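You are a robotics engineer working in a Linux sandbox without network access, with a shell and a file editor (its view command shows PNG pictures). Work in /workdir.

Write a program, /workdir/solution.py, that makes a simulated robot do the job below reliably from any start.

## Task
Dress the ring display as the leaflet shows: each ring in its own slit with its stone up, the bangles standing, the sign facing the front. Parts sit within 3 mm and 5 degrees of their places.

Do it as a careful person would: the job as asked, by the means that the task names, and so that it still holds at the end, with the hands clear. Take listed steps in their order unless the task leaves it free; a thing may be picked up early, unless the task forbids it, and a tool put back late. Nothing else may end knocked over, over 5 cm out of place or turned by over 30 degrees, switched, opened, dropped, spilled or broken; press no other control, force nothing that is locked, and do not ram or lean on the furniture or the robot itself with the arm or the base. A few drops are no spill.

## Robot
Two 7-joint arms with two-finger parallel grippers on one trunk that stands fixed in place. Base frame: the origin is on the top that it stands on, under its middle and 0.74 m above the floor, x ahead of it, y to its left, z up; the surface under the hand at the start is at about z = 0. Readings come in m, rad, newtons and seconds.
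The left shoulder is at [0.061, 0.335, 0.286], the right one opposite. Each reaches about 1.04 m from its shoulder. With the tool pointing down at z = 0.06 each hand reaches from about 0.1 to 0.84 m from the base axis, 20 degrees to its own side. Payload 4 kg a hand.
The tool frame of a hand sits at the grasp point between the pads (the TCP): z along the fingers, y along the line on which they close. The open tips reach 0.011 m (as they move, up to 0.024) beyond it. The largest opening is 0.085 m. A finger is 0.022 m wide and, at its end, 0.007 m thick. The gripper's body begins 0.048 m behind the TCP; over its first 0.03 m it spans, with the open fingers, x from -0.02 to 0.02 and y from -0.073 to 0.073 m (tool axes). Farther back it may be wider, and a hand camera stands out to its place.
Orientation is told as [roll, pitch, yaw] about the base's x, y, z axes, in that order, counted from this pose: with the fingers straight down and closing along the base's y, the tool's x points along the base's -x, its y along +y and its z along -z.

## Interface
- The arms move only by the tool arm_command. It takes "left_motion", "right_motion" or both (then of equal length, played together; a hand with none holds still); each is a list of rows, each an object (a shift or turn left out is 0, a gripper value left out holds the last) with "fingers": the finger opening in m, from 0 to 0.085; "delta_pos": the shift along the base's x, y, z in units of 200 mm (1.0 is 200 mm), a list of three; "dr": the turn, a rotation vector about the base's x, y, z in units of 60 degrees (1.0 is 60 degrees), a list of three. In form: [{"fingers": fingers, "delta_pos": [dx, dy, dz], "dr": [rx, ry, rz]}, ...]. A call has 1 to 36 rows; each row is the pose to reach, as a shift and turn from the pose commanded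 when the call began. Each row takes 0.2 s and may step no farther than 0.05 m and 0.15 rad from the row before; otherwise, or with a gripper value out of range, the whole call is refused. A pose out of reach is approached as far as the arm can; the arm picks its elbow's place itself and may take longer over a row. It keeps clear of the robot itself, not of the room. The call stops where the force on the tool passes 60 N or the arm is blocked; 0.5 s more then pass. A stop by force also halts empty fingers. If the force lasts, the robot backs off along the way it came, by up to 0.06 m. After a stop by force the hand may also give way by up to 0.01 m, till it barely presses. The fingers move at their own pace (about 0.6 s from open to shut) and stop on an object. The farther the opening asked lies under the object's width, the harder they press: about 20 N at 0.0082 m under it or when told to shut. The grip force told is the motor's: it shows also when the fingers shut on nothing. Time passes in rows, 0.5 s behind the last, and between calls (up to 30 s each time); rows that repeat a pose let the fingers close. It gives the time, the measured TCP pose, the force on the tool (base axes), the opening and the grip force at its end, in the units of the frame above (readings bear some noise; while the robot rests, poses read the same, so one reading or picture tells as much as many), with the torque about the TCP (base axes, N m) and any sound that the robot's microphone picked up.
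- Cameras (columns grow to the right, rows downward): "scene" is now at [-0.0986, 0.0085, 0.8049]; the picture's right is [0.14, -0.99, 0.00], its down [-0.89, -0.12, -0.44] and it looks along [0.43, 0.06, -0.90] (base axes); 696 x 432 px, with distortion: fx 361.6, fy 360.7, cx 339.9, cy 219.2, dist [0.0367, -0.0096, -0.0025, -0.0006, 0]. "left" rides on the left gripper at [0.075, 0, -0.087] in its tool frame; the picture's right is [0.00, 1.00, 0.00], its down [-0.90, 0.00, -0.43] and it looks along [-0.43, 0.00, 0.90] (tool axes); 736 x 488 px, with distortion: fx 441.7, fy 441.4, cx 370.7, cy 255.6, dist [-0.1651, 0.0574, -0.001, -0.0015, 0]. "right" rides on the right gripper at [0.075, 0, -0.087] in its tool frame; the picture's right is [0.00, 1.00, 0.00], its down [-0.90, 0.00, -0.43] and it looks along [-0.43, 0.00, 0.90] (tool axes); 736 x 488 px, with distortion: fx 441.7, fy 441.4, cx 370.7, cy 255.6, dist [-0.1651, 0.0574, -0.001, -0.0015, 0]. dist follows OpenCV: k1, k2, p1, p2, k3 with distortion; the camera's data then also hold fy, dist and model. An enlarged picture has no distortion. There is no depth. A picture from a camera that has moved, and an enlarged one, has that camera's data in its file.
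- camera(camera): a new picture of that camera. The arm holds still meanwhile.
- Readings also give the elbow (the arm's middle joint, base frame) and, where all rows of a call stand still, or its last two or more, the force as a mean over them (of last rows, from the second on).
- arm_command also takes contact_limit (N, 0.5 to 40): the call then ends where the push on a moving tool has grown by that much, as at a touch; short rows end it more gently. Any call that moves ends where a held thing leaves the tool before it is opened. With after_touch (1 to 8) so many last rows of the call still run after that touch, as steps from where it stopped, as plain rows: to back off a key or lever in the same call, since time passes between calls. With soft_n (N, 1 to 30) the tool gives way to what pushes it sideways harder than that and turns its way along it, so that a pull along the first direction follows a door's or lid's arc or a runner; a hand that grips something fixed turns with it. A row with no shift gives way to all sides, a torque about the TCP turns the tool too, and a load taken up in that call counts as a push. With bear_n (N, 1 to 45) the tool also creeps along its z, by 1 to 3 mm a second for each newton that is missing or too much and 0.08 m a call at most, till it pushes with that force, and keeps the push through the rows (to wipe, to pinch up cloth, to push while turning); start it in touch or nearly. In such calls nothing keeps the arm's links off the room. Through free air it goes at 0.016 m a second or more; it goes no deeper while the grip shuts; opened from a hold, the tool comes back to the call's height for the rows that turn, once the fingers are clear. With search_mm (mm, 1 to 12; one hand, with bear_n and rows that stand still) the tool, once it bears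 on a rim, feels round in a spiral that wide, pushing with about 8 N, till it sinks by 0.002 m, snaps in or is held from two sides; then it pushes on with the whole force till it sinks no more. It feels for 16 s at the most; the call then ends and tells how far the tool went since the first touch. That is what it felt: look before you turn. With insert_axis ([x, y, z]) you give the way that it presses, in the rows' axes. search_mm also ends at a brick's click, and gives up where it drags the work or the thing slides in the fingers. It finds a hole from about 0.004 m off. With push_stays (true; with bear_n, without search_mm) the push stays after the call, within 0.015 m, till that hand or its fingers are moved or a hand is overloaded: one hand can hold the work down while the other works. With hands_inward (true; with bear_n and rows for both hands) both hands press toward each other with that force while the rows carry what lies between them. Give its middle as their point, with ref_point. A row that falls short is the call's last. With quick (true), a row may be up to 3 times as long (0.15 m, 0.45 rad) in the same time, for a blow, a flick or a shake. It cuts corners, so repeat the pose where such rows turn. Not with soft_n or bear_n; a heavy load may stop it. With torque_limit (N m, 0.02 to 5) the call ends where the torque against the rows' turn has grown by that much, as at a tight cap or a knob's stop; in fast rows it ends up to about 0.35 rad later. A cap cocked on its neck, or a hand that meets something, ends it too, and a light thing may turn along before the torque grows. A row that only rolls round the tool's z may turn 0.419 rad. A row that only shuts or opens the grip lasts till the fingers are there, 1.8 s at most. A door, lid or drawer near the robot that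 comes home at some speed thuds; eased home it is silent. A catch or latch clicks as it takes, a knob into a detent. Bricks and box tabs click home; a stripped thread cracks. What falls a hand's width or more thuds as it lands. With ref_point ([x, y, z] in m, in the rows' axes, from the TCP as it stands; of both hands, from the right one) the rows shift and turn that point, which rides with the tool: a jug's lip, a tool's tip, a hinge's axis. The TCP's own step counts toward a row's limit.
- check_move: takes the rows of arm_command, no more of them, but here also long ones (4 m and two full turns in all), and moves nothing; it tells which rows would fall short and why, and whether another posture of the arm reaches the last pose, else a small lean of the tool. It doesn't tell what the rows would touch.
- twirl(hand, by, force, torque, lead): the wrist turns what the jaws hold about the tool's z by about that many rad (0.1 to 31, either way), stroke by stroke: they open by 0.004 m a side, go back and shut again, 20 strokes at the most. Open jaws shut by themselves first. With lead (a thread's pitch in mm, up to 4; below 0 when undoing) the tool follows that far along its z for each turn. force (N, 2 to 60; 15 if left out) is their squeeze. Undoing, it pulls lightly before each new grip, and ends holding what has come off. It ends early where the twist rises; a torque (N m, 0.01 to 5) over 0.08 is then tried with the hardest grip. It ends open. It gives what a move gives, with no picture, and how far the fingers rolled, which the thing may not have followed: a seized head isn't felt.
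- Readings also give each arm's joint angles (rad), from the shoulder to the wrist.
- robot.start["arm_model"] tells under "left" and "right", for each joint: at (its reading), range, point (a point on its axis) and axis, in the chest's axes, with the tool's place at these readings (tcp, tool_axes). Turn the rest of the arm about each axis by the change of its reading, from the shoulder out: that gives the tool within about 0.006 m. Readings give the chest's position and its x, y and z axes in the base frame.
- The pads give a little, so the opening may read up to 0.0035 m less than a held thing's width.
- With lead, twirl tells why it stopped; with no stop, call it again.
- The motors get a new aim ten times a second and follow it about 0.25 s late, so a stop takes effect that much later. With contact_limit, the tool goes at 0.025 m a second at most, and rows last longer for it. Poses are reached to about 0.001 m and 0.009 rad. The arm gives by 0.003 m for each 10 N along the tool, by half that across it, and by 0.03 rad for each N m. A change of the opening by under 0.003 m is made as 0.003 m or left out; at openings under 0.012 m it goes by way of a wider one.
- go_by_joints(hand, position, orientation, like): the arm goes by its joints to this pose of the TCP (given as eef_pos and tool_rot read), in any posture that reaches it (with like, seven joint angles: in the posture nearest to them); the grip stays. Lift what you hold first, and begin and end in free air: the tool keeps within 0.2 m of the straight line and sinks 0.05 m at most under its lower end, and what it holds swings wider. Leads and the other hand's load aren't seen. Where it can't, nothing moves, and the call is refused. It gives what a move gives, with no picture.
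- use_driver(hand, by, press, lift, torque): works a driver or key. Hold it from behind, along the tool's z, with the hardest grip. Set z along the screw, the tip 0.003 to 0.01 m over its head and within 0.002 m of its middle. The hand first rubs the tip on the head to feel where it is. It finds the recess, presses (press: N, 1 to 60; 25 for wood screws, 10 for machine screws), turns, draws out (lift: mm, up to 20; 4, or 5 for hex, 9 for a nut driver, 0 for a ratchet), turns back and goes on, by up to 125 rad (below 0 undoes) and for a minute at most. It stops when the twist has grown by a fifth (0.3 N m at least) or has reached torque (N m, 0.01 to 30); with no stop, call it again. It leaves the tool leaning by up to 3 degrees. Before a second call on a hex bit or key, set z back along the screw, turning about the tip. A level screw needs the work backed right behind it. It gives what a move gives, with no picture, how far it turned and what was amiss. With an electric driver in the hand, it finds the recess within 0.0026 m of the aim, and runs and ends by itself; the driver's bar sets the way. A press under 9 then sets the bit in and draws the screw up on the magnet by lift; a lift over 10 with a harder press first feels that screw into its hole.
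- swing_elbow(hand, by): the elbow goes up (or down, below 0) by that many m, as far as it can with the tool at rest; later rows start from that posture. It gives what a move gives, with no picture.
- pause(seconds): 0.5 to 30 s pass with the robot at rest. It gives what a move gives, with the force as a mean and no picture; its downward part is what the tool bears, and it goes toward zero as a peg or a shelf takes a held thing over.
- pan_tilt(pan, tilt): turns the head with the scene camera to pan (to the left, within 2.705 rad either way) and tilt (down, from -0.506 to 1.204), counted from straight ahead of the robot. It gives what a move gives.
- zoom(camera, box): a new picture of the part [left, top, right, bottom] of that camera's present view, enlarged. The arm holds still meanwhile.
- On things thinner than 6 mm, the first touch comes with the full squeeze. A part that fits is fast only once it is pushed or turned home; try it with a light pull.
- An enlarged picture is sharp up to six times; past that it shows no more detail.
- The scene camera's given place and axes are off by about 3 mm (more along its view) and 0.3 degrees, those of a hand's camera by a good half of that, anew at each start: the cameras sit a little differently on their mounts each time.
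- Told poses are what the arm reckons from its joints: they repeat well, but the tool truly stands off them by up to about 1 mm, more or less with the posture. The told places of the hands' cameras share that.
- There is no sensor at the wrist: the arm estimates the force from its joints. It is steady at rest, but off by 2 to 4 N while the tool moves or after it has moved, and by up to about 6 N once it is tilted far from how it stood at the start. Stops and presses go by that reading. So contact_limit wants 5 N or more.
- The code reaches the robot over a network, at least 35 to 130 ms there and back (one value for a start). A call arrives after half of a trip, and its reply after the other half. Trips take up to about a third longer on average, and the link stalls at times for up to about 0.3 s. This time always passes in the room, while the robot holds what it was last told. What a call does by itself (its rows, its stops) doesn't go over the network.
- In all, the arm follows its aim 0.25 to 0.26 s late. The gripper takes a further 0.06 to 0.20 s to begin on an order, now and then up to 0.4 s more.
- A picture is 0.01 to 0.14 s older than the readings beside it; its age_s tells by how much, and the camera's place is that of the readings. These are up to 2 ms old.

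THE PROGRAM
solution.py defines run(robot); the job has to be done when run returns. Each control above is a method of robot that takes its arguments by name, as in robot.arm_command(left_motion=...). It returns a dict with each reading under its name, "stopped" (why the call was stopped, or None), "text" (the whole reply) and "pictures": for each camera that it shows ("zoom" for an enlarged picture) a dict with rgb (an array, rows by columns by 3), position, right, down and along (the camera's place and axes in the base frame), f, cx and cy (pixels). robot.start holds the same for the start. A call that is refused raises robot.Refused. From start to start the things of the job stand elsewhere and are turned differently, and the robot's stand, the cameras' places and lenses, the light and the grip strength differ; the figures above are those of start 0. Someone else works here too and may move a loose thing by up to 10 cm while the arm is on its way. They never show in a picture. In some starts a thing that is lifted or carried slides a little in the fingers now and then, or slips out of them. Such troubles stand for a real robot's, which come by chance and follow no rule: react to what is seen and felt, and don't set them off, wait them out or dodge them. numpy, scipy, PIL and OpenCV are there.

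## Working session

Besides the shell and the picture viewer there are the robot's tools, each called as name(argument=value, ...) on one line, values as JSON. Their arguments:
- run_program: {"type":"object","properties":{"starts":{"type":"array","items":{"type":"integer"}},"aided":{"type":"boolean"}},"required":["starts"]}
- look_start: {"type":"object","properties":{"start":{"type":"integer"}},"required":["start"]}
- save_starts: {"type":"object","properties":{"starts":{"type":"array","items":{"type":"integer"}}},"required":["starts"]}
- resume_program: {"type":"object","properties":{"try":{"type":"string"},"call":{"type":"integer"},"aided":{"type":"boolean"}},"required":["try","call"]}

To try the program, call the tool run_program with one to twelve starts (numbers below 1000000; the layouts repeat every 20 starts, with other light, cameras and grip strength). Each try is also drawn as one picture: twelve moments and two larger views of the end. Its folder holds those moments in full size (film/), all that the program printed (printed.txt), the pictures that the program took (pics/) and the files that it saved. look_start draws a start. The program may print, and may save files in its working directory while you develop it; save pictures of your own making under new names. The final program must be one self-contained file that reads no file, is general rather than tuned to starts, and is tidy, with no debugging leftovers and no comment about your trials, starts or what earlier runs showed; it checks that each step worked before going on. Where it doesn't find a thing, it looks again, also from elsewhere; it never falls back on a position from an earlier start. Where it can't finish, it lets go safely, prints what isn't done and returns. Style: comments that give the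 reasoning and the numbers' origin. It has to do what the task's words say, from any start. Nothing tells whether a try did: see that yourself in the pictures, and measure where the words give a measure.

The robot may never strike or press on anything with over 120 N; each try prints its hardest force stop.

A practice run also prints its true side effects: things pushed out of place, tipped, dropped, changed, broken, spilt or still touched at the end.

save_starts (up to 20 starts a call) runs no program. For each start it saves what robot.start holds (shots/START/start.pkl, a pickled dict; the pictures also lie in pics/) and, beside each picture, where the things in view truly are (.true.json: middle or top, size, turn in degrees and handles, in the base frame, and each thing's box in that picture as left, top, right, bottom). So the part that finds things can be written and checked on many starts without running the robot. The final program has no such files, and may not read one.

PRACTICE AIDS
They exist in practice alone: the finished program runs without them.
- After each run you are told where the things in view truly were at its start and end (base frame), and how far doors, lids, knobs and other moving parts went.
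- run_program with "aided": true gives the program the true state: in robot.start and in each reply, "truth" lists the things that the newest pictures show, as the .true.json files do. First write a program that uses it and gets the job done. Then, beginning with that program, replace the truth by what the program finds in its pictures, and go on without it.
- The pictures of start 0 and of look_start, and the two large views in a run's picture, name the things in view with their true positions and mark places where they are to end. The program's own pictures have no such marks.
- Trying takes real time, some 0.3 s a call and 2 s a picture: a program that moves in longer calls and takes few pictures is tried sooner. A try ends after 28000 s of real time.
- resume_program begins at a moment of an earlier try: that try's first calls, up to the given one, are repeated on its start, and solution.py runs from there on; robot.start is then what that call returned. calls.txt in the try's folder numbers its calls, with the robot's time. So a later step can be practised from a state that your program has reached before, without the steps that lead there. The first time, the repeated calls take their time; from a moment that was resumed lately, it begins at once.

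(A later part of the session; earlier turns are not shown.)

```bash
cd /workdir; cat src/60_parts.py src/70_table.py
```

```text
# ---------------------------------------------------------------- parts and their places

@dataclass(eq=False)
class Grip:
    tool: np.ndarray        # the tool's pose in the part's frame, with the fingers shut on it
    width: float
    cost: float = 0
    sole: np.ndarray = None     # for a part that lies flat: where the fingertips meet the ground, in the tool frame

    @property
    def flat(self):
        return self.sole is not None

    def turned(self, turn, about=np.zeros(3), cost=0):
        return replace(self, tool=pose(about, turn) @ pose(-about) @ self.tool, cost=self.cost + cost)


def pinches(point, closing, down, width, depth, cost=0, leans=(0,)):
    """Grips at a point, with the camera on either side. The fingers reach `depth` past the
    point; where they lean about the closing line, their leading corner does."""
    grips = []
    for lean, side in itertools.product(np.array(leans) * DEG, (1, -1)):
        tool = pose(point)
        tool[:3, :3] = np.column_stack([side * np.cross(closing, down), side * closing, down])
        inset = (depth - 11 * abs(np.sin(lean))) / np.cos(lean)
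        grips.append(Grip(tool @ pose(turn=lean * Y) @ pose((inset - tip(width)) * Z), width, cost))
    return grips


def flat_pinches(point, closing, down, width, cost=0, aside=0):
    """Grips with the fingertips on the ground, their middles `aside` of the point. Where the hand
    leans, they stand on a rounded corner, and only that is low enough to take the part."""
    soles = {lean: pose((-7.5 * np.sign(lean), 0, tip(width) - 3.5), -lean * DEG * Y) @ pose(3.5 * Z)
             for lean in (0, -15, 15, -30, 30)}
    return [Grip(grip.tool @ soles[0] @ inv(sole), width, cost + abs(lean) / 5, sole)
            for lean, sole in soles.items() for grip in pinches(point + aside * (not lean), closing, down, width, 0)]


def all_round(grips, count):
    """The grips repeated about the part's x."""
    return [grip.turned(angle * X) for angle in np.linspace(0, 2 * np.pi, count, endpoint=False) for grip in grips]


def stances(turns, count, height, span=2 * np.pi):
    """Each of the turns at `count` headings."""
    headings = pose(height * Z, np.linspace(0, span, count, endpoint=False)[:, None] * Z)
    return (headings[:, None] @ pose(turn=turns).reshape(-1, 4, 4)).reshape(-1, 4, 4)


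@dataclass(eq=False)
class Kind:
    shape: Shape
    grips: list
    stances: np.ndarray     # how it may be found lying about
    rests: np.ndarray       # how it lies at rest, on ground at z = 0
    least: float            # the least quality of a true fit
    play: tuple = (0.8, 0.8, 0.15, 0.15, 0.15, 1)     # mm and degrees by which it varies in its seat
    sways: np.ndarray = field(default_factory=lambda: np.eye(4)[None])      # how it may have tipped in its seat
    tilt: float = 4.1       # degrees of tilt that pass at the first try
    askew: float = 0.7      # degrees by which it may lean against the faces of the fingers
    blur: float = 5         # px for the search: about a tenth of its size
    homes: list = field(default_factory=list)       # its slots in the holders, on the stand
    sunk: float = 0         # how deep it stands in these
    turns: np.ndarray = field(default_factory=lambda: pose(turn=[0 * Z, np.pi * Z]))    # that leave it alike


LEANS = (-36, -24, -12, 0, 12, 24, 36)


def box_kind(shape, least, grips):
    """Such parts lie level, or tilted across the board's edge."""
    half = -shape.bounds[0, 2]
    grips = grips + [grip.turned(np.pi * Z) for grip in grips if grip.cost]
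    return Kind(shape, grips, stances(np.array([-13, 0, 13])[:, None] * DEG * X, 30, half + 7, np.pi),
                stances(0 * Z, 4, half, np.pi), least)


def ring_kind(shape, head, width, tips):
    """A ring goes into its slit held by the head; the fingertips must end above the band's
    shoulders. Held near the camera's side of the fingers, it shows most of its band."""
    def on_head(closing, pivot, leans, cost):
        return [replace(grip, tool=grip.tool @ pose(aside * X)).turned(
                    lean * DEG * closing, pivot * Z, cost + abs(aside + 5) / 4 + abs(lean) / 12)
                for grip in pinches(tips * Z, closing, -Z, width, 0) for lean in leans for aside in (-5, 0, 7)]

    # Across the band's plane the fingers cannot meet the shoulders, however far they lean.
    heads = on_head(Y, tips, LEANS, 0) + on_head(X, head, range(-84, 85, 12), 5)
    # The head is round, so in a tight corner the fingers may also take it askew.
    grips = [grip.turned((roll * DEG, 0, yaw * DEG), head * Z, abs(roll) / 2 + abs(yaw) / 3)
             for grip in heads for roll in (0, -10, 10, -20, 20) for yaw in (0, -25, 25)]
    # A lying ring rests on its head and the far side of its band. It is taken across the band, which
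    # leaves the head free for the other hand; else end to end or by the head, to lay it in the open.
    slope = (width / 2 - 1.8) / (head + 10.3)
    lying = pose((1.55 + 10.3 * slope) * Z, (np.pi / 2 - slope) * Y)
    ahead, _, up = lying[:3, :3]
    flats = [grip.turned(angle * DEG * up, middle, abs(angle) / 15)
             for middle, offset, closing, span, cost, angles in (
                 (0 * Z, -5 * ahead, Y, 20.6, 0, (0, -20, 20, -40, 40)),
                 *[(3.2 * ahead, aside * Y, ahead, 27, 3 + abs(aside) / 4, (0, -15, 15)) for aside in (-6, 0, 6)],
                 (head * Z, 7 * ahead, Y, width, 4, (0, -25, 25)))
             for grip in flat_pinches(middle, closing, -up, span, cost, offset) for angle in angles]
    grips += flats + [grip.turned(np.pi * Z) for grip in flats]
    tilts = np.array([80, 55, 30])[:, None] * DEG * Y
    return Kind(shape, grips, np.vstack([stances(tilts, 24, 13), stances(0 * Z, 8, 25, np.pi)]),
                stances(0 * Z, 8, 0) @ lying, 0.22, (0.3, 0.3, 0.25, 8, 2, 1.5),
                sways=pose(turn=np.outer((0, -22, 22, -46, 46, -70, 70), DEG * X)), askew=4, blur=1.8,
                homes=[holder + (x, 0, 1.5) for holder in RING_HOLDERS for x in HOLDER_SLITS], sunk=9)


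FRAMES = box_kind(FRAME, 0.42,
                  [grip for x in (0, 15, 30) for grip in pinches((x, 0, 9.1), Y, -Z, 44.7, 10, x / 12, LEANS)]
                  + [grip for x in (0, 25) for grip in pinches((x, 21.3, 9.1), Y, -Z, 2.1, 10, 6 + x / 12, LEANS)]
                  + pinches((47.85, 0, 9.1), X, -Z, 2.1, 10, 7, LEANS[1:-1]))
PADS = box_kind(PAD, 0.52, [grip for x in (0, 15, 30) for grip in pinches((x, 0, 9), Y, -Z, 39, 7, x / 10, LEANS)])
BLOCKS = box_kind(BLOCK, 0.5,
                  [grip for x in (0, 12, 22) for grip in pinches((x, 0, 13), Y, -Z, 58, 14, x / 8, LEANS)]
                  + [grip for y in (0, 15) for grip in pinches((0, y, 13), X, -Z, 70, 14, 1 + y / 8, LEANS)])
RINGS, PEARL_RINGS = ring_kind(RING, 13.3, 12.4, 10.1), ring_kind(PEARL_RING, 13.9, 10, 10.6)
BANGLES = Kind(BANGLE,
               all_round(pinches(30.7 * Z, X, -Z, 6, 14), 24)
               + all_round([grip for down in (X, -X) for grip in flat_pinches(-4 * Z, Y, down, 61.4)
                            + flat_pinches(-29.7 * Z, Z, down, 2, 3)], 12),
               np.vstack([stances(np.pi / 2 * Y, 1, 10), stances([72 * DEG * Y, 55 * DEG * Y, 0 * Y], 12, 22)]),
               stances(np.pi / 2 * Y, 1, 3), 0.35, (0.4, 0.4, 0.3, 1, 2, 1.5), blur=3,
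               homes=[BANGLE_HOLDER + (x, 0, 20.3) for x in HOLDER_SLOTS], sunk=13,
               turns=(pose(turn=[0 * Z, np.pi * Z])[:, None]
                      @ pose(turn=np.arange(0, 360, 12)[:, None] * DEG * X)).reshape(-1, 4, 4))
FACE_UP_OR_DOWN = [np.pi / 2 * Y, -np.pi / 2 * Y]
SIGNS = Kind(SIGN,
             [grip for y in (-15, 0, 15) for grip in pinches((0, y, 37.5), X, -Z, 3, 18, abs(y) / 8, LEANS[1:-1])]
             + [grip for down in (X, -X) for grip in flat_pinches(-5 * Z, Y, down, 70)
                + flat_pinches(0 * Z, Z, down, 75, 3)],
             stances(FACE_UP_OR_DOWN + [72 * DEG * Y, -72 * DEG * Y], 36, 12), stances(FACE_UP_OR_DOWN, 8, 1.5),
             0.42, (0.8, 0.6, 0.2, 0.2, 1.5, 0.5),
             # It stands free up to 2.3 degrees. Once it leans on its slot, it creeps on to 6.
             sways=pose(-32 * Z, np.outer((0, -4.5, 4.5), DEG * Y)) @ pose(32 * Z), tilt=2.2, askew=0.4, blur=3,
             homes=[SIGN_HOLDER + (0, 0, 22.5)], sunk=10, turns=np.eye(4)[None])

# Red, green and blue of the stones and the other parts, as shares of those of the deck's top.
COLOURS = {"orange": (0.93, 0.59, 0.33), "red": (0.84, 0.35, 0.39), "pink": (0.91, 0.53, 0.78),
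           "pearl": (1.11, 1.2, 1.44), "black": (0.38, 0.33, 0.36), "purple": (0.63, 0.4, 0.99),
           "green": (0.39, 0.72, 0.5), "blue": (0.38, 0.44, 0.96),
           "gold": (0.87, 0.79, 0.66), "silver": (0.83, 0.82, 0.86),
           "frame": (0.78, 0.82, 0.92), "pad": (0.79, 0.81, 0.89), "block": (0.97, 0.9, 1.01), "sign": (0.9, 0.85, 0.96)}


@dataclass(eq=False)
class Thing:
    name: str
    shape: Shape
    pose: np.ndarray = None     # None while it is not known

    def solids(self):
        return placed_boxes(self.pose, self.shape.solids)


@dataclass(eq=False)
class Place:
    host: Thing
    offset: np.ndarray          # the part's pose in the host's frame
    depth: float = 0            # how far it goes in below the rim
    drop: float = 0             # how far above its seat the fingers have to let it go
    cost: float = 0

    @property
    def pose(self):
        return self.host.pose @ self.offset


class Part(Thing):
    def __init__(self, name, kind, place):
        super().__init__(name, kind.shape)
        self.kind, self.place = kind, place
        self.colour, self.sort = COLOURS[name.split()[0]], name.split()[-1]
        self.done = False       # whether a hand's camera has seen it sit in its place
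        self.tries = 0          # how often it has been taken up, or has given trouble
        self.daring = 0         # mm of the room round the hand that are given up, for want of any better grip
        self.last = None        # where it was before it was lost
        self.missed = []        # where a hand's camera has looked for it in vain

    def match(self, view, at):
        return match(view, self.shape, at, self.colour)

    def plausible(self, found, view):
        """Whether a fit is of this part rather than of clutter. Without its colour, it takes a clearer outline."""
        least = self.kind.least * (1 if self.match(view, found.pose) > 0.25 else 1.35)
        return found.quality > least and found.coverage > 0.15 and found.evenness > 0.5

    def lose(self):
        if self.pose is not None:
            self.last, self.pose, self.done = self.pose, None, False

    def alike(self, at):
        """That one of the poses which look the same as `at` that is nearest to its own."""
        poses = at @ self.kind.turns
        nearest = poses[apart(poses, self.pose)[1].argmin()]
        if self.kind is BANGLES:
            nearest = nearest @ pose(turn=rotvec(inv(nearest) @ self.pose) * X)
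        return nearest

    def seated(self, seat):
        """The poses in which it may stand in a seat."""
        return (seat if self.pose is None else self.alike(seat)) @ self.kind.sways

    def settle(self, at):
        """Take up a measured pose. The part is done if that is within the task's 3 mm and 5 degrees
        of its place, less the cameras' error. A ring rests rolled by up to 4.3 degrees, so tilt has
        little margin."""
        self.pose, self.done = at, False
        if self.place.host.pose is not None:
            seat = self.alike(self.place.pose)
            shift, turn = (at - seat)[:3, 3], rotvec(at @ inv(seat))
            self.done = (norm(shift) < 2.6 and abs(shift[2]) < 1.5 and abs(turn[2]) < 3 * DEG
                         and norm(turn[:2]) < min(self.kind.tilt + 0.2 * self.tries, 5.2) * DEG)
            if self.done and not self.kind.homes:
                # A host lies level in its place. Whichever way round it went in, its slots count from the front.
                self.pose = nudged(self.place.pose, shift * (1, 1, 0), turn * Z)


def leaflet_steps(stand):
    """The parts with their places, in the leaflet's order. Its rows run from front to back."""
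    frames = [Part("frame", FRAMES, Place(stand, pose((*recess.mean(0)[:2], 4.5)), 5)) for recess in FRAME_RECESSES]
    pads = [Part("pad", PADS, Place(frame, pose(3.5 * Z), 14.6, 4.5)) for frame in frames]
    rows = ("orange", "red", "pink", "pearl"), ("black", "purple", "green", "blue")
    rings = [Part(stone + " ring", PEARL_RINGS if stone == "pearl" else RINGS, Place(pad, pose((x, 0, 10)), 9.3, 0.8))
             for pad, row in zip(pads, rows) for stone, x in zip(row, SLITS)]
    block = Part("block", BLOCKS, Place(stand, pose((*BLOCK_RECESS.mean(0)[:2], 8)), 5))
    bangles = [Part(metal + " bangle", BANGLES, Place(block, pose((x, 0, 31.3)), 12.4))
               for metal, x in zip(("gold", "silver"), BANGLE_SLOTS)]
    sign = Part("sign", SIGNS, Place(stand, pose(SOCKET + 38.5 * Z), 10))
    return frames + pads + rings + [block] + bangles + [sign]


# ---------------------------------------------------------------- what is on the table

WORK_AREA = (40, -640, 560, 580)
# The table top, the arms' pedestals and the head's mast.
FIXED = [box((-200, 900), 900, (-50, 0)), box((-70, 35), 40, (0, 900))] + [
    part + (60, y, 0) for y in (-330, 330) for part in (box(53, 27, (0, 345)), box(40, 40, (0, 345)), box(27, 53, (0, 345)))]


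class Table:
    def __init__(self, robot):
        self.robot = robot
        self.stand, self.leaflet, self.basket = Thing("stand", STAND), Thing("leaflet", LEAFLET), Thing("basket", BASKET)
        self.parts = leaflet_steps(self.stand)
        self.background = None      # the scene camera's first view, less the parts

    def things(self, without=None):
        return [thing for thing in [self.stand, self.leaflet, self.basket] + self.parts
                if thing.pose is not None and thing is not without]

    def near(self, point, without=None):
        """The things that can hide some of a part at this point."""
        return [thing for thing in self.things(without) if norm(thing.pose[:3, 3] - point) < thing.shape.radius + 90]

    def obstacles(self, without=None):
        if self.stand.pose is None:
            # Before the first look: nothing stands over 120 high but the leaflet at the back.
            room = placed_boxes(np.eye(4), np.array([box((0, 900), 900, (0, 120)), box((400, 900), 450, (0, 270))]))
        else:
            # The table stands in a corner, with walls to the left and behind.
            room = placed_boxes(self.stand.pose, np.array([box(900, (640, 900), 900), box((430, 900), 900, 900)]))
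        return np.vstack([placed_boxes(np.eye(4), np.array(FIXED)), room]
                         + [thing.solids() for thing in self.things(without)])

    def clutter(self, without):
        """The obstacles that stand above the felt."""
        solids = self.obstacles(without)
        return solids[solids[:, 0, 2] > DECK_TOP + FELT]

    def zoom(self, wide, points):
        pixels = wide.project(points) - BORDER
        size = np.array(wide.usable.shape[::-1]) - 2 * BORDER
        corner_box = [*np.clip(pixels.min(0), 0, size - 20), *np.clip(pixels.max(0), 20, size)]
        return View.of(self.robot.zoom(camera="scene", box=[int(edge) for edge in corner_box])["pictures"]["zoom"])

    def survey(self):
        """Look over the table with the scene camera: check what is known, find what is not."""
        self.robot.pan_tilt(pan=0., tilt=1.2)
        wide = View.of(self.robot.camera(camera="scene")["pictures"]["scene"])
        xs, ys = np.linspace(*WORK_AREA[::2], 3), np.linspace(*WORK_AREA[1::2], 5)
        tiles = [self.zoom(wide, corners(box((x0 - 12, x1 + 12), (y0 - 12, y1 + 12), (20, 20))))
                 for x0, x1 in zip(xs, xs[1:]) for y0, y1 in zip(ys, ys[1:])]
        view = overhead(tiles, WORK_AREA, 20, 0.7)
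        guesses = sweep(DECK, view, pose(DECK_TOP * Z, np.arange(-45, 46, 5)[:, None] * DEG * Z), 8)[:3]
        guesses += [self.stand.pose] * (self.stand.pose is not None)
        known = [part for part in self.parts if part.pose is not None]
        found = fit(STAND, [view], guesses, 5, DEG, known) if guesses else None
        if found is None or found.quality < 0.45:
            raise Trouble("the deck is not to be seen")
        if self.stand.pose is None:
            # The camera judges distance worst, but the stand is known to lie flat on the table.
            self.stand.pose = pose(view.at_height(view.project(found.pose[None, :3, 3])[0], np.array(DECK_TOP)),
                                   rotvec(found.pose) * Z)
        correction = self.stand.pose @ inv(found.pose)
        if self.leaflet.pose is None:
            behind = self.zoom(wide, apply(self.stand.pose, corners(box((150, 360), 330, (-20, 260)))))
            behind.camera, wide.camera = correction @ behind.camera, correction @ wide.camera
            self.find_neighbours(behind, wide)
        view.camera = correction @ view.camera
        view = overhead([view], WORK_AREA, 20, 0.7)
        view.white = self.deck_colour(view)
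        for part in self.parts:
            # A host is mostly hidden by what sits in it, but is vouched for by that too.
            if part.pose is not None and not any(other.done and other.place.host is part for other in self.parts):
                self.confirm(part, view)
        self.search(view, self.background)
        if self.background is None:
            self.background = unexplained(view, [part for part in self.parts if part.pose is not None])

    def confirm(self, part, view):
        """A part that seems to have moved needs a closer look; one that is gone, a search."""
        evidence, found = self.weigh(part, view, part.pose, turn=5 * DEG)
        moved = norm(apply(found.pose - part.pose, part.shape.tinted), axis=1).mean()
        if found.coverage > 0.25 and (evidence == -np.inf or moved > 2.5):
            part.lose()

    def find_neighbours(self, behind, wide):
        """The leaflet leans back by 30 degrees behind the board; the basket is to its right."""
        def spread(xs, ys, z):
            return self.stand.pose @ np.array([pose((x, y, z - DECK_TOP), turn * DEG * Z)
                                               for x in xs for y in ys for turn in (-6, 0, 6)])

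        guesses = spread(range(170, 261, 30), range(-150, 151, 30), 2) @ pose(turn=29 * DEG * Y)
        self.leaflet.pose = fit(LEAFLET, [behind], guesses, (20, 20, 2), (0.01, 0.02, 0.07)).pose
        guesses = spread(range(95, 216, 30), range(-560, -469, 30), 0)
        self.basket.pose = fit(BASKET, [wide], guesses, (20, 20, 2), (0.005, 0.005, 0.07)).pose

    def without_neighbours(self, view):
        """The view less the leaflet and the basket, whose pictures and folds could pass for anything."""
        rest = view.keeping(...)
        rest.blank(apply(self.leaflet.pose, corners(box(0, 212, (-2, 303)))))
        rest.blank(apply(self.basket.pose, corners(box(136, 111, (0, 90)))))
        return rest.keeping(rest.shows(rest.edgels[0]))

    def deck_colour(self, view):
        """The median colour of the deck's rim, which no part covers."""
        pixels = view.project(apply(self.stand.pose, rim(box(69, 116, 0), 5)[:, :3]))
        return np.median(lookup(view.rgb, pixels[view.shows(pixels)]), axis=0)

    def weigh(self, part, view, guess, shift=0.8, turn=2 * DEG, tries=12, strict=True):
        """Fit a part near a guess, and tell how much speaks for its being there."""
        found = fit(part.shape, [view], guess, shift, turn, self.near(guess[:3, 3], part), tries)
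        if strict and not part.plausible(found, view):
            return -np.inf, found
        # It is likelier where it was last, unless a hand's camera has missed it there.
        doubt = 0.15 * sum(norm(found.pose[:3, 3] - at) < 12 for at in part.missed)
        doubt -= 0.13 * (part.last is not None and apart(part.last, found.pose)[0] < 6)
        return found.score * found.evenness + TINT * part.match(view, found.pose) - doubt, found

    def vacant(self, part, at):
        """Whether a part at this pose would be clear of the other parts, slots aside."""
        others = [other for other in self.parts if other.pose is not None and other is not part]
        hosts = [other for other in others if other.shape is part.place.host.shape
                 and norm(at[:2, 3] - other.pose[:2, 3]) < other.shape.radius]
        solids = [other.solids() for other in others if other not in hosts]
        return not solids or clearance(placed_boxes(at[None], part.shape.solids), np.vstack(solids), 1)[0] > -2

    def ready(self, part):
        """Whether the part's place is there and free."""
        host = part.place.host
        return (host is self.stand or host.done) and self.vacant(part, part.place.pose)

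    def seats(self, part):
        """The free places, in the holders and on the deck, that are made for such a part."""
        places = [Place(self.stand, pose(home), part.kind.sunk, part.place.drop) for home in part.kind.homes]
        places += [other.place for other in self.parts
                   if other.sort == part.sort and other.place.host.pose is not None]
        return [place for place in places if self.vacant(part, place.pose)]

    def search(self, view, background=None):
        """Look for the lost parts in an overhead view: upright in the slots first, then anywhere."""
        def take_best(tries, least):
            evidence, found = max(tries, key=lambda one: one[0], default=(-np.inf, None))
            if evidence > least:
                part.pose = found.pose

        def in_seats():
            return [guess for seat in self.seats(part) for guess in part.seated(seat.pose)]

        for part in self.parts:
            if part.pose is None and part.kind.homes:
                take_best([self.weigh(part, view, guess, turn=5 * DEG) for guess in in_seats()
                           if guess[2, 2] > 0.99 and part.match(view, guess) > 0.4], 0.2)
        fresh = self.without_neighbours(view if background is None else view.keeping(~steady(view, background)))
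        for part in self.parts:
            if part.pose is None:
                rest = unexplained(fresh, [thing for thing in [self.stand] + self.parts if thing.pose is not None])
                hints = sweep(part.shape, rest, part.kind.stances, part.kind.blur, part.colour)[:12]
                rough = [self.weigh(part, rest, self.rested(part, hint, view.eye), (3, 3, 1.5), 6 * DEG, strict=False)
                         for hint in hints]
                # A closer try at the first hint and at the best two of the rough fits.
                rough = rough[:1] + sorted(rough[1:], key=lambda one: -one[0])[:2]
                tries = [self.weigh(part, rest, self.rested(part, found.pose, view.eye), (3, 3, 1.5), 8 * DEG, 60)
                         for _, found in rough]
                tries += [self.weigh(part, view if part.match(view, guess) > 0.4 else rest, guess, turn=5 * DEG)
                          for guess in in_seats()]
                take_best([one for one in tries if self.vacant(part, one[1].pose)], 0.15)

    def ground(self, point, without):
        """The height of whatever is under a point."""
        drop = point[2]
        for thing in self.near(point, without):
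            enter, leave = ray_spans(apply(inv(thing.pose), point[None]), -thing.pose[None, 2, :3], thing.shape.solids)
            drop = enter[(leave > enter) & (leave > 0)].min(initial=drop)
        return point[2] - drop

    def lying(self, part, at):
        """The pose nearest to `at` in which the part would lie at rest on the ground."""
        rests = (part.kind.rests[:, None] @ part.kind.turns).reshape(-1, 4, 4)
        ups = rests[:, 2, :3] @ at[:3, :3].T
        rest = ups[:, 2].argmax()
        height = self.ground(at[:3, 3] + 3 * Z, part) + rests[rest, 2, 3]
        return nudged(at, (height - at[2, 3]) * Z, swing(ups[rest], Z))

    def suited(self, part, grip):
        """The grip for the part as it lies now: a flat one stands square on the ground."""
        if not grip.flat:
            return grip
        sole = part.pose @ grip.tool @ grip.sole
        if angle_between(sole[:3, 2], -Z) > 40 * DEG:
            return replace(grip, cost=np.inf)
        fingers = apply(sole, np.outer((1, -1), (0, grip.width / 2 + 4, 0)))
        height = max(part.pose[2, 3] - 9, *[self.ground(finger + 4 * Z, part) + 0.5 for finger in fingers])
        sole = nudged(sole, (height - sole[2, 3]) * Z, swing(sole[:3, 2], -Z))
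        cost = grip.cost if height < part.pose[2, 3] + 1 else np.inf
        return replace(grip, tool=inv(part.pose) @ sole @ inv(grip.sole), cost=cost)

    def rested(self, part, guess, eye):
        """The guess moved along the line of sight until the part rests on something."""
        way = unit(guess[:3, 3] - eye)
        poses = nudged(guess, np.arange(25, -60, -1)[:, None] * way)
        free = clearance(placed_boxes(poses, part.shape.solids), self.obstacles(part), 1) > -1.5
        return poses[free.argmax()] if free.any() else guess
```

```bash
cd /workdir; cat src/00_head.py src/10_geometry.py src/20_shapes.py src/30_vision.py
```

```text
"""Dress the ring display as its leaflet shows.

Lengths are in mm and angles in rad. A pose is a 4x4 matrix into the base frame.

Every thing is found by fitting a model of its edges to the pictures: first in the
scene camera's, then in those of the hand that takes it. A held part is measured
again, together with its place, just before it goes in, and checked afterwards.
"""
import itertools
from contextlib import suppress
from dataclasses import dataclass, field, replace
from functools import cached_property

import cv2
import numpy as np
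from numpy.lib.stride_tricks import sliding_window_view
from numpy.linalg import inv, norm
from scipy.spatial import KDTree
from scipy.spatial.transform import Rotation

DEG = np.pi / 180
X, Y, Z = np.eye(3)


class Trouble(Exception):
    """A step did not work out; the job decides whether to try again."""


# ---------------------------------------------------------------- geometry

def pose(shift=(0, 0, 0), turn=(0, 0, 0)):
    """A pose from a shift and a rotation vector; both may be stacks."""
    shift, turn = np.broadcast_arrays(np.array(shift, float), np.array(turn, float))
    matrix = np.zeros(shift.shape[:-1] + (4, 4))
    matrix[..., :3, :3] = Rotation.from_rotvec(turn.copy()).as_matrix()
    matrix[..., :3, 3] = shift
    matrix[..., 3, 3] = 1
    return matrix


def apply(matrix, points):
    """Points (n x 3) moved by one pose or by each of a stack."""
    return points @ np.swapaxes(matrix[..., :3, :3], -1, -2) + matrix[..., None, :3, 3]


def rotvec(matrix):
    return Rotation.from_matrix(matrix[..., :3, :3]).as_rotvec()


def nudged(matrix, shift=(0, 0, 0), turn=(0, 0, 0)):
    """The pose shifted, and turned about its own origin, in the base's axes."""
    result = pose(shift, turn) @ matrix
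    result[..., :3, 3] = matrix[..., :3, 3] + shift
    return result


def apart(a, b):
    """Distance and angle between two poses."""
    return norm(a[..., :3, 3] - b[..., :3, 3], axis=-1), norm(rotvec(inv(a) @ b), axis=-1)


def unit(vector):
    return vector / (norm(vector, axis=-1, keepdims=True) + 1e-12)


def angle_between(a, b):
    return np.arctan2(norm(np.cross(a, b), axis=-1), np.sum(a * b, -1))


def swing(a, b):
    """The shortest turn that takes direction a to direction b."""
    return unit(np.cross(a, b)) * angle_between(a, b)


def box(x, y, z):
    """A box from its three spans; a single number is a half span about zero."""
    return np.array([span if np.ndim(span) else (-span, span) for span in (x, y, z)], float).T


def grid(xs, ys, zs):
    return np.array(list(itertools.product(xs, ys, zs)), float)


def corners(a_box):
    return grid(*a_box.T)


def carved(solid, hollow):
    """The slabs that are left of a box round a hollow."""
    if (np.minimum(solid[1], hollow[1]) <= np.maximum(solid[0], hollow[0])).any():
        return [solid]
    slabs, core = [], solid.copy()
    for axis, side in itertools.product((2, 1, 0), (0, 1)):
        slab = core.copy()
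        slab[1 - side, axis] = hollow[side, axis]
        if slab[1, axis] > slab[0, axis]:
            slabs.append(slab)
            core[side, axis] = hollow[side, axis]
    return slabs


def ray_spans(starts, ways, boxes):
    """How far along each ray it enters and leaves each box."""
    scale = 1 / np.where(abs(ways) < 1e-9, 1e-9, ways)[..., None, :]
    low, high = ((boxes[:, side] - starts[..., None, :]) * scale for side in (0, 1))
    return np.minimum(low, high).max(-1), np.maximum(low, high).min(-1)


def placed_boxes(poses, boxes):
    """Boxes that ride on poses, as rows: middle, three axes, half sizes."""
    middles = apply(poses, boxes.mean(1))
    axes = np.swapaxes(poses[..., None, :3, :3], -1, -2)
    rows = np.zeros(middles.shape[:-1] + (5, 3))
    rows[..., 0, :], rows[..., 1:4, :], rows[..., 4, :] = middles, axes, (boxes[:, 1] - boxes[:, 0]) / 2
    return rows


def separation(a, b):
    """The gap between pairs of placed boxes along their best separating axis."""
    crossed = np.cross(a[:, 1:4, None], b[:, None, 1:4]).reshape(-1, 9, 3)
    axes = unit(np.concatenate([a[:, 1:4], b[:, 1:4], crossed], 1))
    gaps = abs(axes @ (a[:, 0] - b[:, 0])[..., None])
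    for rows in (a, b):
        gaps = gaps - abs(axes @ np.swapaxes(rows[:, 1:4], 1, 2)) @ rows[:, 4, :, None]
    return np.where(norm(axes, axis=2) > 0.5, gaps[..., 0], -np.inf).max(1)


def clearance(moving, fixed, ample=30):
    """The least gap, up to `ample`, between each set of moving boxes and the fixed ones."""
    def extent(rows):
        return np.einsum("...ij,...i->...j", abs(rows[..., 1:4, :]), rows[..., 4, :])

    if len(moving) > 100:       # the pairs take much memory
        return np.concatenate([clearance(some, fixed, ample) for some in np.array_split(moving, len(moving) // 50)])
    rough = abs(moving[:, :, None, 0] - fixed[:, 0]) - extent(moving)[:, :, None] - extent(fixed)
    which, one, other = np.nonzero(rough.max(-1) < ample)
    least = np.full(len(moving), float(ample))
    np.minimum.at(least, which, separation(moving[which, one], fixed[other]))
    return least


def between(a, b, step=45, turn=0.13):
    """Poses on the straight way from a to b, without a, in steps no longer than given."""
    distance, angle = apart(a, b)
    count = int(max(distance / step, angle / turn)) + 1
    share = np.arange(1, count + 1)[:, None] / count
    return nudged(a, share * (b - a)[:3, 3], share * rotvec(b @ inv(a)))


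# ---------------------------------------------------------------- shapes

class Shape:
    """A thing's edges, for finding it, and its solid boxes, for keeping clear of it.

    An edge point has a place, a direction and, where the edge is the outline of a
    rounded rod, the two half axes of the rod's section and the side that it lies on.
    The tinted points are those whose colour tells the thing from others of its shape.
    """

    def __init__(self, edges, solids, pockets=(), opaque=None, tinted=()):
        self.edges, self.tinted = np.vstack(edges), np.reshape(tinted, (-1, 3))
        self.points, self.tangents, self.axis_a, self.axis_b = np.split(self.edges, 4, axis=1)
        self.pockets = np.reshape(pockets, (-1, 2, 3))
        self.opaque = np.reshape(solids if opaque is None else opaque, (-1, 2, 3))
        # A recess takes a finger, and light. A slot is too narrow for either.
        self.recesses = self.pockets[np.ptp(self.pockets, axis=1)[:, :2].min(1) > 22]
        for recess in self.recesses:
            solids = [slab for solid in solids for slab in carved(solid, recess)]
        self.solids = np.array(solids)
        self.bounds = np.array([self.solids[:, 0].min(0), self.solids[:, 1].max(0)])
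        self.radius = norm(corners(self.bounds), axis=1).max()

    def outline(self, eyes):
        """The edge points as seen from each eye, and the normals of their planes of sight."""
        planes = unit(np.cross(self.tangents, self.points - eyes))
        a, b = (np.sum(planes * axis, -1, keepdims=True) for axis in (self.axis_a, self.axis_b))
        return self.points + (a * self.axis_a + b * self.axis_b) / (np.hypot(a, b) + 1e-9), planes

    def hides(self, points, eyes, own=False):
        """Which points the shape covers from the eyes. What stands in a slot is lost in its shadow."""
        if not len(self.opaque):
            return np.zeros(points.shape[:-1], bool)
        ways = unit(eyes - points)
        free = np.zeros(points.shape[:-1] + (1,))
        hollows = self.pockets if own else self.recesses
        if len(hollows):
            enter, leave = ray_spans(points, ways, hollows + [[-0.2], [0.2]])
            free = np.where((enter <= 0) & (leave > 0), leave, 0).max(-1, keepdims=True)
        enter, leave = ray_spans(points, ways, self.opaque + ([[0.15], [-0.15]] if own else 0))
        return (leave > np.maximum(enter, free)).any(-1)


def line(a, b, spacing, rod=0):
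    """Edge points along a straight edge, or along the left-hand outline of a rod of that radius."""
    a, b = np.array(a, float), np.array(b, float)
    count = max(round(norm(b - a) / spacing), 2)
    along = unit(b - a)
    first = unit(np.cross(along, Z if abs(along[2]) < 0.9 else X))
    points = a + (b - a) * (np.arange(count)[:, None] + 0.5) / count
    return np.hstack([points, np.tile([*along, *rod * first, *rod * np.cross(along, first)], (count, 1))])


def rim(a_box, spacing, level=1):
    """The four edges round a box's top, or with level 0 round its bottom."""
    (x0, y0, _), (x1, y1, _) = a_box
    ring = [(x, y, a_box[level, 2]) for x, y in ((x0, y0), (x1, y0), (x1, y1), (x0, y1), (x0, y0))]
    return np.vstack([line(a, b, spacing) for a, b in zip(ring, ring[1:])])


def box_edges(a_box, spacing):
    uprights = [line((x, y, a_box[0, 2]), (x, y, a_box[1, 2]), spacing)
                for x in a_box[:, 0] for y in a_box[:, 1]]
    # The foot is often lost in its own shadow, so it gets fewer points.
    return np.vstack([rim(a_box, spacing), rim(a_box, 2 * spacing, 0)] + uprights)


def hoop(centre, normal, radius, count, radial, axial, sides=(1, -1)):
    """Both outlines of a round band whose section has these half widths."""
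    first = unit(np.cross(normal, Y))
    angles = np.linspace(0, 2 * np.pi, count, endpoint=False)[:, None]
    out = np.cos(angles) * first + np.sin(angles) * np.cross(normal, first)
    return np.vstack([np.hstack([centre + radius * out, side * np.cross(normal, out), radial * out,
                                 np.tile(axial * normal, (count, 1))]) for side in sides])


def slotted(body, slots, spacing, lined=False, tinted=()):
    """A box with slots in its top. A lined slot has a rolled lip along either side."""
    edges = [box_edges(body, spacing)] + [rim(slot, spacing) for slot in slots]
    for (x0, y0, _), (x1, y1, top) in slots if lined else ():
        edges += [line((x1 - 2, y0 + 2, top - 1.4), (x1 - 2, y1 - 2, top - 1.4), 0.7 * spacing, 1),
                  line((x0 + 2, y1 - 2, top - 1.4), (x0 + 2, y0 + 2, top - 1.4), 0.7 * spacing, 1)]
    return Shape(edges, [body], slots, tinted=tinted)


def joined(*shapes):
    return Shape([shape.edges for shape in shapes], np.vstack([shape.opaque for shape in shapes]),
                 np.vstack([shape.pockets for shape in shapes]))


def row_of(xs, x, y, z):
    return np.array([box(x, y, z) + (centre, 0, 0) for centre in xs])


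# All sizes were measured in close pictures of the things. As a part sits on the deck,
# its x points to the back and its z up.
SLITS = (-31.5, -10.5, 10.5, 31.5)
BANGLE_SLOTS = (-16, 16)
FRAME_HOLLOW = box(46.8, 20.3, (-5.5, 9.1))
FRAME = Shape([box_edges(box(48.9, 22.35, (-9.5, 9.1)), 6), rim(FRAME_HOLLOW, 6), rim(FRAME_HOLLOW, 8, 0)],
              [box(48.9, 22.35, (-9.5, 9.1))], [FRAME_HOLLOW], tinted=grid((-25, 0, 25), (-8, 0, 8), [-5.5]))
PAD = slotted(box(46, 19.5, 9), row_of(SLITS, 5.25, 12.6, (-2, 9)), 6, True, grid((-41, 0, 41), (-14, 0, 14), [9]))
BLOCK = slotted(box(35, 29, 13), row_of(BANGLE_SLOTS, 6.6, 26.1, (-2, 13)), 6, True, grid((-29, 0, 29), (-18, 0, 18), [13]))
CARD = box(1.5, 35, 37.5)
SIGN = Shape([box_edges(CARD, 4), line((-1.5, -31.4, 33.9), (-1.5, 31.4, 33.9), 4)]     # the printed border
             + [line((-1.5, y, -25), (-1.5, y, 33.9), 4) for y in (-31.4, 31.4)]
             # Seen edge on, only the short edges tell where it is.
             + [line((-1, y, z), (1, y, z), 0.4) for y in (-35, 35) for z in (-37.5, 37.5)], [CARD],
             tinted=grid([-1.5], (-25, 0, 25), (-18, 29)))
BANGLE = Shape([hoop(0, X, 29.7, 70, 1, 3)] + [line(-1.5 * end, 1.5 * end, 0.4, 30.7) for end in (X, -X)],
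               [box(3, 30.7, 13), box(3, 23, 23), box(3, 13, 30.7)],
               opaque=(), tinted=hoop(0, X, 30, 24, 0, 0, (1,))[:, :3])
BAND = hoop(0, X, 9.4, 32, 0.85, 1.3)
BAND_BOXES = [box(1.6, 10.3, 5), box(1.6, 8, 8), box(1.6, 5, 10.3)]
RING = Shape([BAND, hoop(13.2 * Z, Z, 5, 30, 0.8, 0.9, (-1,)), hoop(13.9 * Z, Z, 4.65, 22, 0, 0, (1,))],
             BAND_BOXES + [box(5.7, 5.7, (11, 16.6))],
             opaque=[box(3.7, 1.5, (11.5, 13.6)), box(1.5, 3.7, (11.5, 13.6)), box(2.8, 2.8, (11.5, 13.6))],
             tinted=np.vstack([hoop(15.8 * Z, Z, 1.4, 5, 0, 0, (1,)), hoop(14.8 * Z, Z, 3.3, 10, 0, 0, (1,))])[:, :3])
PEARL_RING = Shape([BAND] + [hoop(13.9 * Z, normal, 0, 16, 4.8, 4.8, (1,)) for normal in (X, Z)],
                   BAND_BOXES + [box(4.8, 4.8, (9.1, 18.7))], opaque=[box(2.5, 2.5, (11.4, 16.4))],
                   tinted=hoop(15 * Z, Z, 1.8, 7, 0, 0, (1,))[:, :3])

# The deck and the holders stand fixed on a felt board. The origin is the middle of the deck's top.
DECK_TOP, FELT = 24.1, -15.6
FRAME_RECESSES = [box(50, 23.5, (-5, 0)) + (-14, y, 0) for y in (83, 16)]
BLOCK_RECESS = box(36, 30, (-5, 0)) + (-14, -68, 0)
RECESSES = FRAME_RECESSES + [BLOCK_RECESS]
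SOCKET = np.array([52, -68, 0])
DECK = joined(Shape([box_edges(box(75, 125, (FELT, 0)), 12)]
                    + [rim(recess, 8, level) for recess in RECESSES for level in (0, 1)],
                    [box(75, 125, (FELT, 0))], RECESSES),
              slotted(box(8, 42, (0, 11)) + SOCKET, [box(2.05, 35.85, (1, 11)) + SOCKET], 7))
BOARD = box((-100, 140), 350, (-DECK_TOP, FELT))
RING_HOLDERS, HOLDER_SLITS = np.array([(-35, -185, 0), (-35, -250, 0)]), (-42, -14, 14, 42)
BANGLE_HOLDER, HOLDER_SLOTS = np.array([82, -205, 0]), (-19, 19)
SIGN_HOLDER = np.array([115, 40, 0])
STAND = joined(DECK,
               Shape([rim(BOARD - Z, 20), rim(box((-94, 134), 344, (FELT, FELT)), 20)], [BOARD]),
               *[slotted(box(56, 18, (FELT, 0)) + holder, row_of(HOLDER_SLITS, 5.5, 12.7, (-11, 0)) + holder, 14)
                 for holder in RING_HOLDERS],
               slotted(box(38, 30, (FELT, 2)) + BANGLE_HOLDER,
                       row_of(HOLDER_SLOTS, 5.75, 26.1, (-12, 2)) + BANGLE_HOLDER, 14),
               slotted(box(8, 42, (FELT, -5.5)) + SIGN_HOLDER, [box(2.05, 35.85, (-15, -5.5)) + SIGN_HOLDER], 14))

# Two more things to keep clear of: the leaflet, known by the grid of its panels, and a basket.
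LEAFLET = Shape([line((0, -202, z), (0, 202, z), 12) for z in (7.6, 95, 183, 271)]
                + [line((0, y, 0), (0, y, 271), 12) for y in (-210, -202, 0, 202, 210)]
                + [line((0, -210, 0), (0, 210, 0), 12)], [box((0, 60), 212, (0, 303))], opaque=())
BASKET = Shape([line((-110, side * y, z), (110, side * y, z), 10) for side in (1, -1) for y, z in ((117, 84), (113, 0))]
               + [line((side * x, -90, z), (side * x, 90, z), 10) for side in (1, -1) for x, z in ((142, 84), (137, 0))],
               [box(146, 121, (0, 95))], opaque=[box(132, 108, (0, 80))])


# ---------------------------------------------------------------- vision

BLURS = (12, 8, 5, 3, 1.8, 1)   # px; a fit goes from coarse to fine
CLUTTER = 0.3                   # the edge support that a wrong pose gets by chance
BORDER = np.array([40, 20])     # px; straightening a barrel-shaped picture pushes its rim outward
TINT = 0.25                     # the right colour counts about as much as a clear outline
< truncated lines 309-377 >
...)]), (0, 0), 0.6)
        strength = np.sqrt(cv2.magnitude(tensor[..., 0].copy(), tensor[..., 1].copy()))
        grain = max(2.5 * np.median(strength), 0.006)
        rows, columns = np.nonzero((strength > 0.6 * grain) & (self.usable > 0))
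        doubled, here = unit(tensor[rows, columns]), strength[rows, columns]
        heading = np.arctan2(doubled[:, 1], doubled[:, 0]) / 2
        across = np.stack([np.cos(heading), np.sin(heading)], 1)
        where = np.stack([columns, rows], 1)
        before, after = lookup(strength, where - across), lookup(strength, where + across)
        ridge = (here > before) & (here >= after)
        offset = 0.5 * (before - after)[ridge] / (before - 2 * here + after)[ridge]
        # The soft rim of a shadow does not stand out from the slope beside it.
        beside = np.minimum(lookup(strength, where - 3 * across), lookup(strength, where + 3 * across))
        weight = 1 / (1 + (grain / np.maximum(here - beside, 1e-4)[ridge]) ** 3)
        return where[ridge] + across[ridge] * offset[:, None], doubled[ridge] * weight[:, None]

    def keeping(self, which):
        rest = View(self.rgb, self.usable.copy(), self.camera, self.focal, self.centre)
        rest.edgels, rest.white = [values[which] for values in self.edgels], self.white
        return rest

    def edges(self, blur):
        """The edgels blurred so that a clear line peaks at 1, as a map of doubled directions."""
        if blur not in self.fields:
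            self.fields[blur] = spread_edgels(*self.edgels, self.usable.shape, blur)
        return self.fields[blur]


def overhead(views, area, z, grain):
    """One view, looking straight down with `grain` mm a pixel, of the area (x0, y0, x1, y1)
    at height z, put together from views that were all taken from the same place."""
    eye = views[0].eye
    width, height = int((area[3] - area[1]) / grain), int((area[2] - area[0]) / grain)
    camera = pose(eye)
    camera[:3, :3] = np.column_stack([-Y, -X, -Z])
    whole = View(None, None, camera, (eye[2] - z) / grain, (np.array(area[:1:-1]) - eye[1::-1]) / grain)
    total, weights = np.zeros((height, width, 3), np.float32), np.zeros((height, width, 1), np.float32)
    for view in views:
        warp = view.lens @ view.camera[:3, :3].T @ camera[:3, :3] @ inv(whole.lens)
        # Each fades out toward its rim, so that unlike exposures leave no seam.
        fade = cv2.distanceTransform(view.usable, cv2.DIST_L2, 3).clip(0, 40) ** 2
        rgb, fade = (cv2.warpPerspective(image, warp, (width, height), flags=how | cv2.WARP_INVERSE_MAP)
                     for image, how in ((view.rgb, cv2.INTER_CUBIC), (fade, cv2.INTER_LINEAR)))
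        total += rgb * fade[..., None]
        weights += fade[..., None]
    whole.rgb = (total / np.maximum(weights, 1e-3)).round().astype(np.uint8)
    whole.white = views[0].white
    whole.usable = cv2.erode((weights[..., 0] > 4).astype(np.uint8), np.ones((5, 5)), borderValue=0)
    return whole


def told_camera(picture):
    camera = pose(np.array(picture["position"]) * 1000)
    axes = np.column_stack([picture[axis] for axis in ("right", "down", "along")])
    camera[:3, :3] = Rotation.from_matrix(axes).as_matrix()
    return camera


def lookup(image, pixels, how=cv2.INTER_LINEAR):
    """The image's values at an array of (column, row) positions, 0 outside."""
    flat = np.clip(pixels, -9, 30000).astype(np.float32).reshape(-1, 2)
    count = len(flat)
    grid = np.resize(flat, (count // 1024 + 1, 1024, 2))    # OpenCV limits a map's width
    values = cv2.remap(image, grid, None, how)
    return values.reshape((-1,) + image.shape[2:])[:count].reshape(pixels.shape[:-1] + image.shape[2:])


def spread_edgels(where, doubled, shape, blur):
    height, width = shape
    image = np.zeros((height * width, 2), np.float32)
    where = np.clip(where, 0, (width - 1.01, height - 1.01))
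    whole, part = where.astype(int), where % 1
    for step in itertools.product((0, 1), repeat=2):
        share = np.where(step, part, 1 - part).prod(1)
        np.add.at(image, (whole + step) @ (1, width), (doubled * share[:, None]).astype(np.float32))
    image = cv2.GaussianBlur(image.reshape(height, width, 2), (0, 0), blur) * np.float32(2.6 * blur)
    return image / np.maximum(norm(image, axis=2, keepdims=True) / np.float32(1.3), 1)


def agreement(edges, normals):
    """How well edge map values back up lines with these normals; 0 from 30 degrees off."""
    nx, ny = normals[..., 0], normals[..., 1]
    along = edges[..., 0] * (nx * nx - ny * ny) + edges[..., 1] * 2 * nx * ny
    return np.maximum(2 * along - np.hypot(edges[..., 0], edges[..., 1]), 0)


class Sighting:
    """A shape's edges as one view would show them, at each of a stack of poses."""

    def __init__(self, view, shape, poses, others=()):
        self.view, self.shape = view, shape
        eyes = apply(inv(poses), view.eye[None])
        points, planes = shape.outline(eyes)
        # An edge that only just peeps out would borrow the support of the edge before it.
        aside = 0.09 * norm(eyes, axis=-1, keepdims=True) * planes
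        self.behind = shape.hides(points, eyes + aside, own=True) | shape.hides(points, eyes - aside, own=True)
        world = apply(poses, points)
        for other in others:
            into = inv(other.pose)
            self.behind |= other.shape.hides(apply(into, world), apply(into, view.eye[None]))
        self.seen = ~self.behind & view.shows(view.project(world))

    def drawn(self, poses):
        """Each edge point's pixel, its normal in the picture, and how many px it moves along
        that normal with a shift and turn of the shape in its own frame."""
        view = self.view
        to_camera = inv(view.camera) @ poses
        points, planes = self.shape.outline(apply(inv(poses), view.eye[None]))
        local = apply(to_camera, points)
        normals = (planes @ np.swapaxes(to_camera[:, :3, :3], 1, 2))[..., :2]
        length = norm(normals, axis=-1, keepdims=True) + 1e-9
        slopes = np.concatenate([planes, np.cross(points, planes)], -1)
        slopes *= view.focal / (np.maximum(local[..., 2:], 1) * length)
        return view.pixels(local), normals / length, slopes

    def measure(self, poses, blur):
        """Each edge point's support, the way to the edge near it in px, and its slopes."""
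        pixels, normals, slopes = self.drawn(poses)
        probes = pixels + np.array([-blur, 0, blur])[:, None, None, None] * normals
        before, here, after = agreement(lookup(self.view.edges(blur), probes), normals)
        # For a blurred line the probes' centroid lies at 0.55 of the way to it.
        way = blur * (after - before) / (before + here + after + 0.05) / 0.55
        return np.minimum(here, 1) * self.seen, way, slopes


@dataclass
class Fit:
    pose: np.ndarray
    quality: float      # mean support of the edges that should show, 0 to 1
    coverage: float     # the share of the shape's edges that should show, summed over views
    evenness: float     # 1 if the support is spread all round; 0 if it is that of some straight edge or corner
    score: float


def evenness(sighting, at, support, seen):
    if not support.any():
        return 0
    pixels, normals = (values[0] @ (1, 1j) for values in sighting.drawn(at[None])[:2])
    # Support along one line gives 1 for the first; that along two sides of a square, 0.6 for the second.
    one_way = abs(np.average(normals ** 2, weights=support))
    one_side = abs(np.average(pixels, weights=support) - pixels[seen].mean()) / (pixels[seen].std() + 1e-6)
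    return np.clip(min(1 - one_way, 0.65 - one_side) / 0.3, 0, 1)


def fit(shape, views, guesses, shift, turn, others=(), tries=24, axes=np.eye(3), pivot=np.zeros(3)):
    """The pose of a shape that best explains the views.

    shift and turn tell how far off a guess may be at its pivot, along and about the axes.
    Many tries start about the guesses and slide down ever less blurred edge maps. Blur
    merges neighbouring edges, so at each step the worse tries start anew near the better.
    """
    guesses = np.reshape(guesses, (-1, 4, 4))
    slack = np.concatenate([np.broadcast_to(shift, 3), np.broadcast_to(turn, 3)])
    scale = max(view.focal / norm(view.eye - guesses[0, :3, 3]) for view in views)
    reach = scale * max(slack[:3].max(), slack[3:].max() * shape.radius / 2)
    blurs = [blur for blur in BLURS if blur <= max(0.7 * reach, 3)]
    random = np.random.default_rng(0)
    poses = origins = guesses

    def strain():
        turns = rotvec(poses @ inv(origins))
        return np.hstack([((poses - origins) @ (*pivot, 1))[:, :3] @ axes, turns @ axes]) / slack

    for blur in blurs:
        which = np.arange(max(tries, len(poses))) % len(poses)
        jitter = random.normal(size=(len(which), 6)) * slack * min(0.9, 2.5 * blur / reach)
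        jitter[:len(poses)] = 0
        poses = nudged(poses[which] @ pose(pivot), jitter[:, :3] @ axes.T, jitter[:, 3:] @ axes.T) @ pose(-pivot)
        origins = origins[which]
        sightings = [Sighting(view, shape, poses, others) for view in views]
        # Neighbouring points err together: a view is worth some 40 separate ones.
        worth = 40 / len(shape.points) / (0.4 * blur) ** 2
        for _ in range(4):
            prior = np.zeros((len(poses), 6, 6))
            prior[:, :3, :3] = prior[:, 3:, 3:] = axes.T @ poses[:, :3, :3]
            prior[:, :3, 3:] = prior[:, :3, :3] @ np.cross(np.eye(3), pivot).T
            prior /= slack[:, None]
            matrix = np.swapaxes(prior, 1, 2) @ prior
            pull = -np.swapaxes(prior, 1, 2) @ strain()[..., None]
            for sighting in sightings:
                support, way, slopes = sighting.measure(poses, blur)
                weighted = np.swapaxes(slopes * (worth * support)[..., None], 1, 2)
                matrix, pull = matrix + weighted @ slopes, pull + weighted @ way[..., None]
            step = np.linalg.solve(matrix, pull)[..., 0]
            poses = poses @ pose(step[:, :3], step[:, 3:])
        supports = [sighting.measure(poses, blur)[0] for sighting in sightings]
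        backed = sum(support.mean(1) for support in supports)
        shown = sum(sighting.seen.mean(1) for sighting in sightings)
        scores = backed - CLUTTER * shown - 0.003 * (strain() ** 2).sum(1)
        # Tries that have met count once.
        order = np.argsort(-scores)
        marks = apply(poses[order], corners(shape.bounds))
        met = norm(marks[:, None] - marks, axis=3).max(2) < 0.5 * blur / scale
        order = order[~np.tril(met, -1).any(1)][:len(poses) // 2]
        poses, origins = poses[order], origins[order]
    best = order[0]
    even = max(evenness(sighting, poses[0], support[best], sighting.seen[best])
               for sighting, support in zip(sightings, supports))
    return Fit(poses[0], backed[best] / max(shown[best], 0.05), shown[best], even, scores[best])


def unexplained(view, things):
    """The view without the edgels that these things account for."""
    where, doubled = view.edgels
    tree, keep = KDTree(where), np.ones(len(where), bool)
    for thing in things:
        sighting = Sighting(view, thing.shape, thing.pose[None])
        pixels, normals, _ = (values[sighting.seen] for values in sighting.drawn(thing.pose[None]))
        pairs = KDTree(pixels).sparse_distance_matrix(tree, 15, output_type="ndarray")
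        point, edgel = pairs["i"], pairs["j"]
        keep[edgel[(abs(np.sum((where[edgel] - pixels[point]) * normals[point], 1)) < 2.2)
                   & (agreement(unit(doubled[edgel]), normals[point]) > 0.5)]] = False
    return view.keeping(keep)


def steady(view, earlier):
    """Which edgels of a view an earlier one has in the same place."""
    where, doubled = view.edgels
    return np.sum(lookup(earlier.edges(1), where) * unit(doubled), 1) > 0.12


def likeness(rgb, colour):
    """How like a colour the values are, from 0 to 1. Shade matters less than hue."""
    ratios = np.log((rgb + np.float32(5)) / np.float32(colour + 5))
    shade = ratios.mean(-1, keepdims=True)
    return np.exp(-(((ratios - 0.7 * shade) / 0.2) ** 2).sum(-1))


def match(view, shape, at, colour):
    """How well a shape at that pose has that colour. A glint may cover some of its tinted points."""
    pixels = view.project(apply(at, shape.tinted))
    values = np.sort(likeness(lookup(view.rgb, pixels), view.white * colour) * view.shows(pixels))
    return values[len(values) // 3:].mean()


def sweep(shape, view, stances, blur, colour=None):
    """Poses of a shape that an overhead view hints at, the likeliest first.

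    The shape's edges slide over the view in each stance (a turn and a height). They are
    drawn anew for each tile of the view, since a thing's sides show more toward the rim.
    """
    stride, (height, width) = max(int(0.8 * blur), 2), view.usable.shape
    scale = view.focal / view.eye[2] / stride
    size = int(view.eye[2] / 6 * scale)
    margin = size + int(3 * shape.radius * scale)
    # One map for each of twelve edge directions, an empty one for hidden points, one for colour.
    edges = view.edges(blur)[::stride, ::stride]
    maps = [np.minimum(agreement(edges, np.float32([np.cos(angle), np.sin(angle)])), 1) - np.float32(CLUTTER)
            for angle in np.arange(12) * np.pi / 12]
    maps.append(0 * maps[0])
    if colour is not None:
        maps.append(np.float32(TINT) * likeness(view.rgb[::stride, ::stride], view.white * colour))
    maps = np.pad(maps, ((0, 0), (margin, margin), (margin, margin)), constant_values=-CLUTTER)
    windows = sliding_window_view(maps, (size, size), (1, 2))

    def slid(which, pixels):
        places = np.clip(np.round(pixels / stride).astype(int) + margin - size // 2, 0,
                         np.array(windows.shape[2:0:-1]) - 1)
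        return np.array([windows[one, at[:, 1], at[:, 0]].mean(0) for one, at in zip(which, places)])

    hints = []
    for corner in itertools.product(range(0, width // stride, size), range(0, height // stride, size)):
        poses = stances.copy()
        poses[:, :3, 3] = view.at_height((np.array(corner) + size // 2) * stride, stances[:, 2, 3])
        sighting = Sighting(view, shape, poses)
        pixels, normals, _ = sighting.drawn(poses)
        directions = np.round(np.arctan2(normals[..., 1], normals[..., 0]) * 12 / np.pi).astype(int) % 12
        scores = slid(np.where(sighting.behind, 12, directions), pixels)
        if colour is not None:
            scores += slid([13] * len(poses), view.project(apply(poses, shape.tinted)))
        best = scores.max(0)
        for row, column in np.argwhere((best == cv2.dilate(best, np.ones((9, 9)))) & (best > 0)):
            hint = stances[scores[:, row, column].argmax()].copy()
            hint[:3, 3] = view.at_height((np.array(corner) + (column, row)) * stride, hint[2, 3])
            hints.append((best[row, column], hint))
    return [hint for _, hint in sorted(hints, key=lambda scored: -scored[0])]
```

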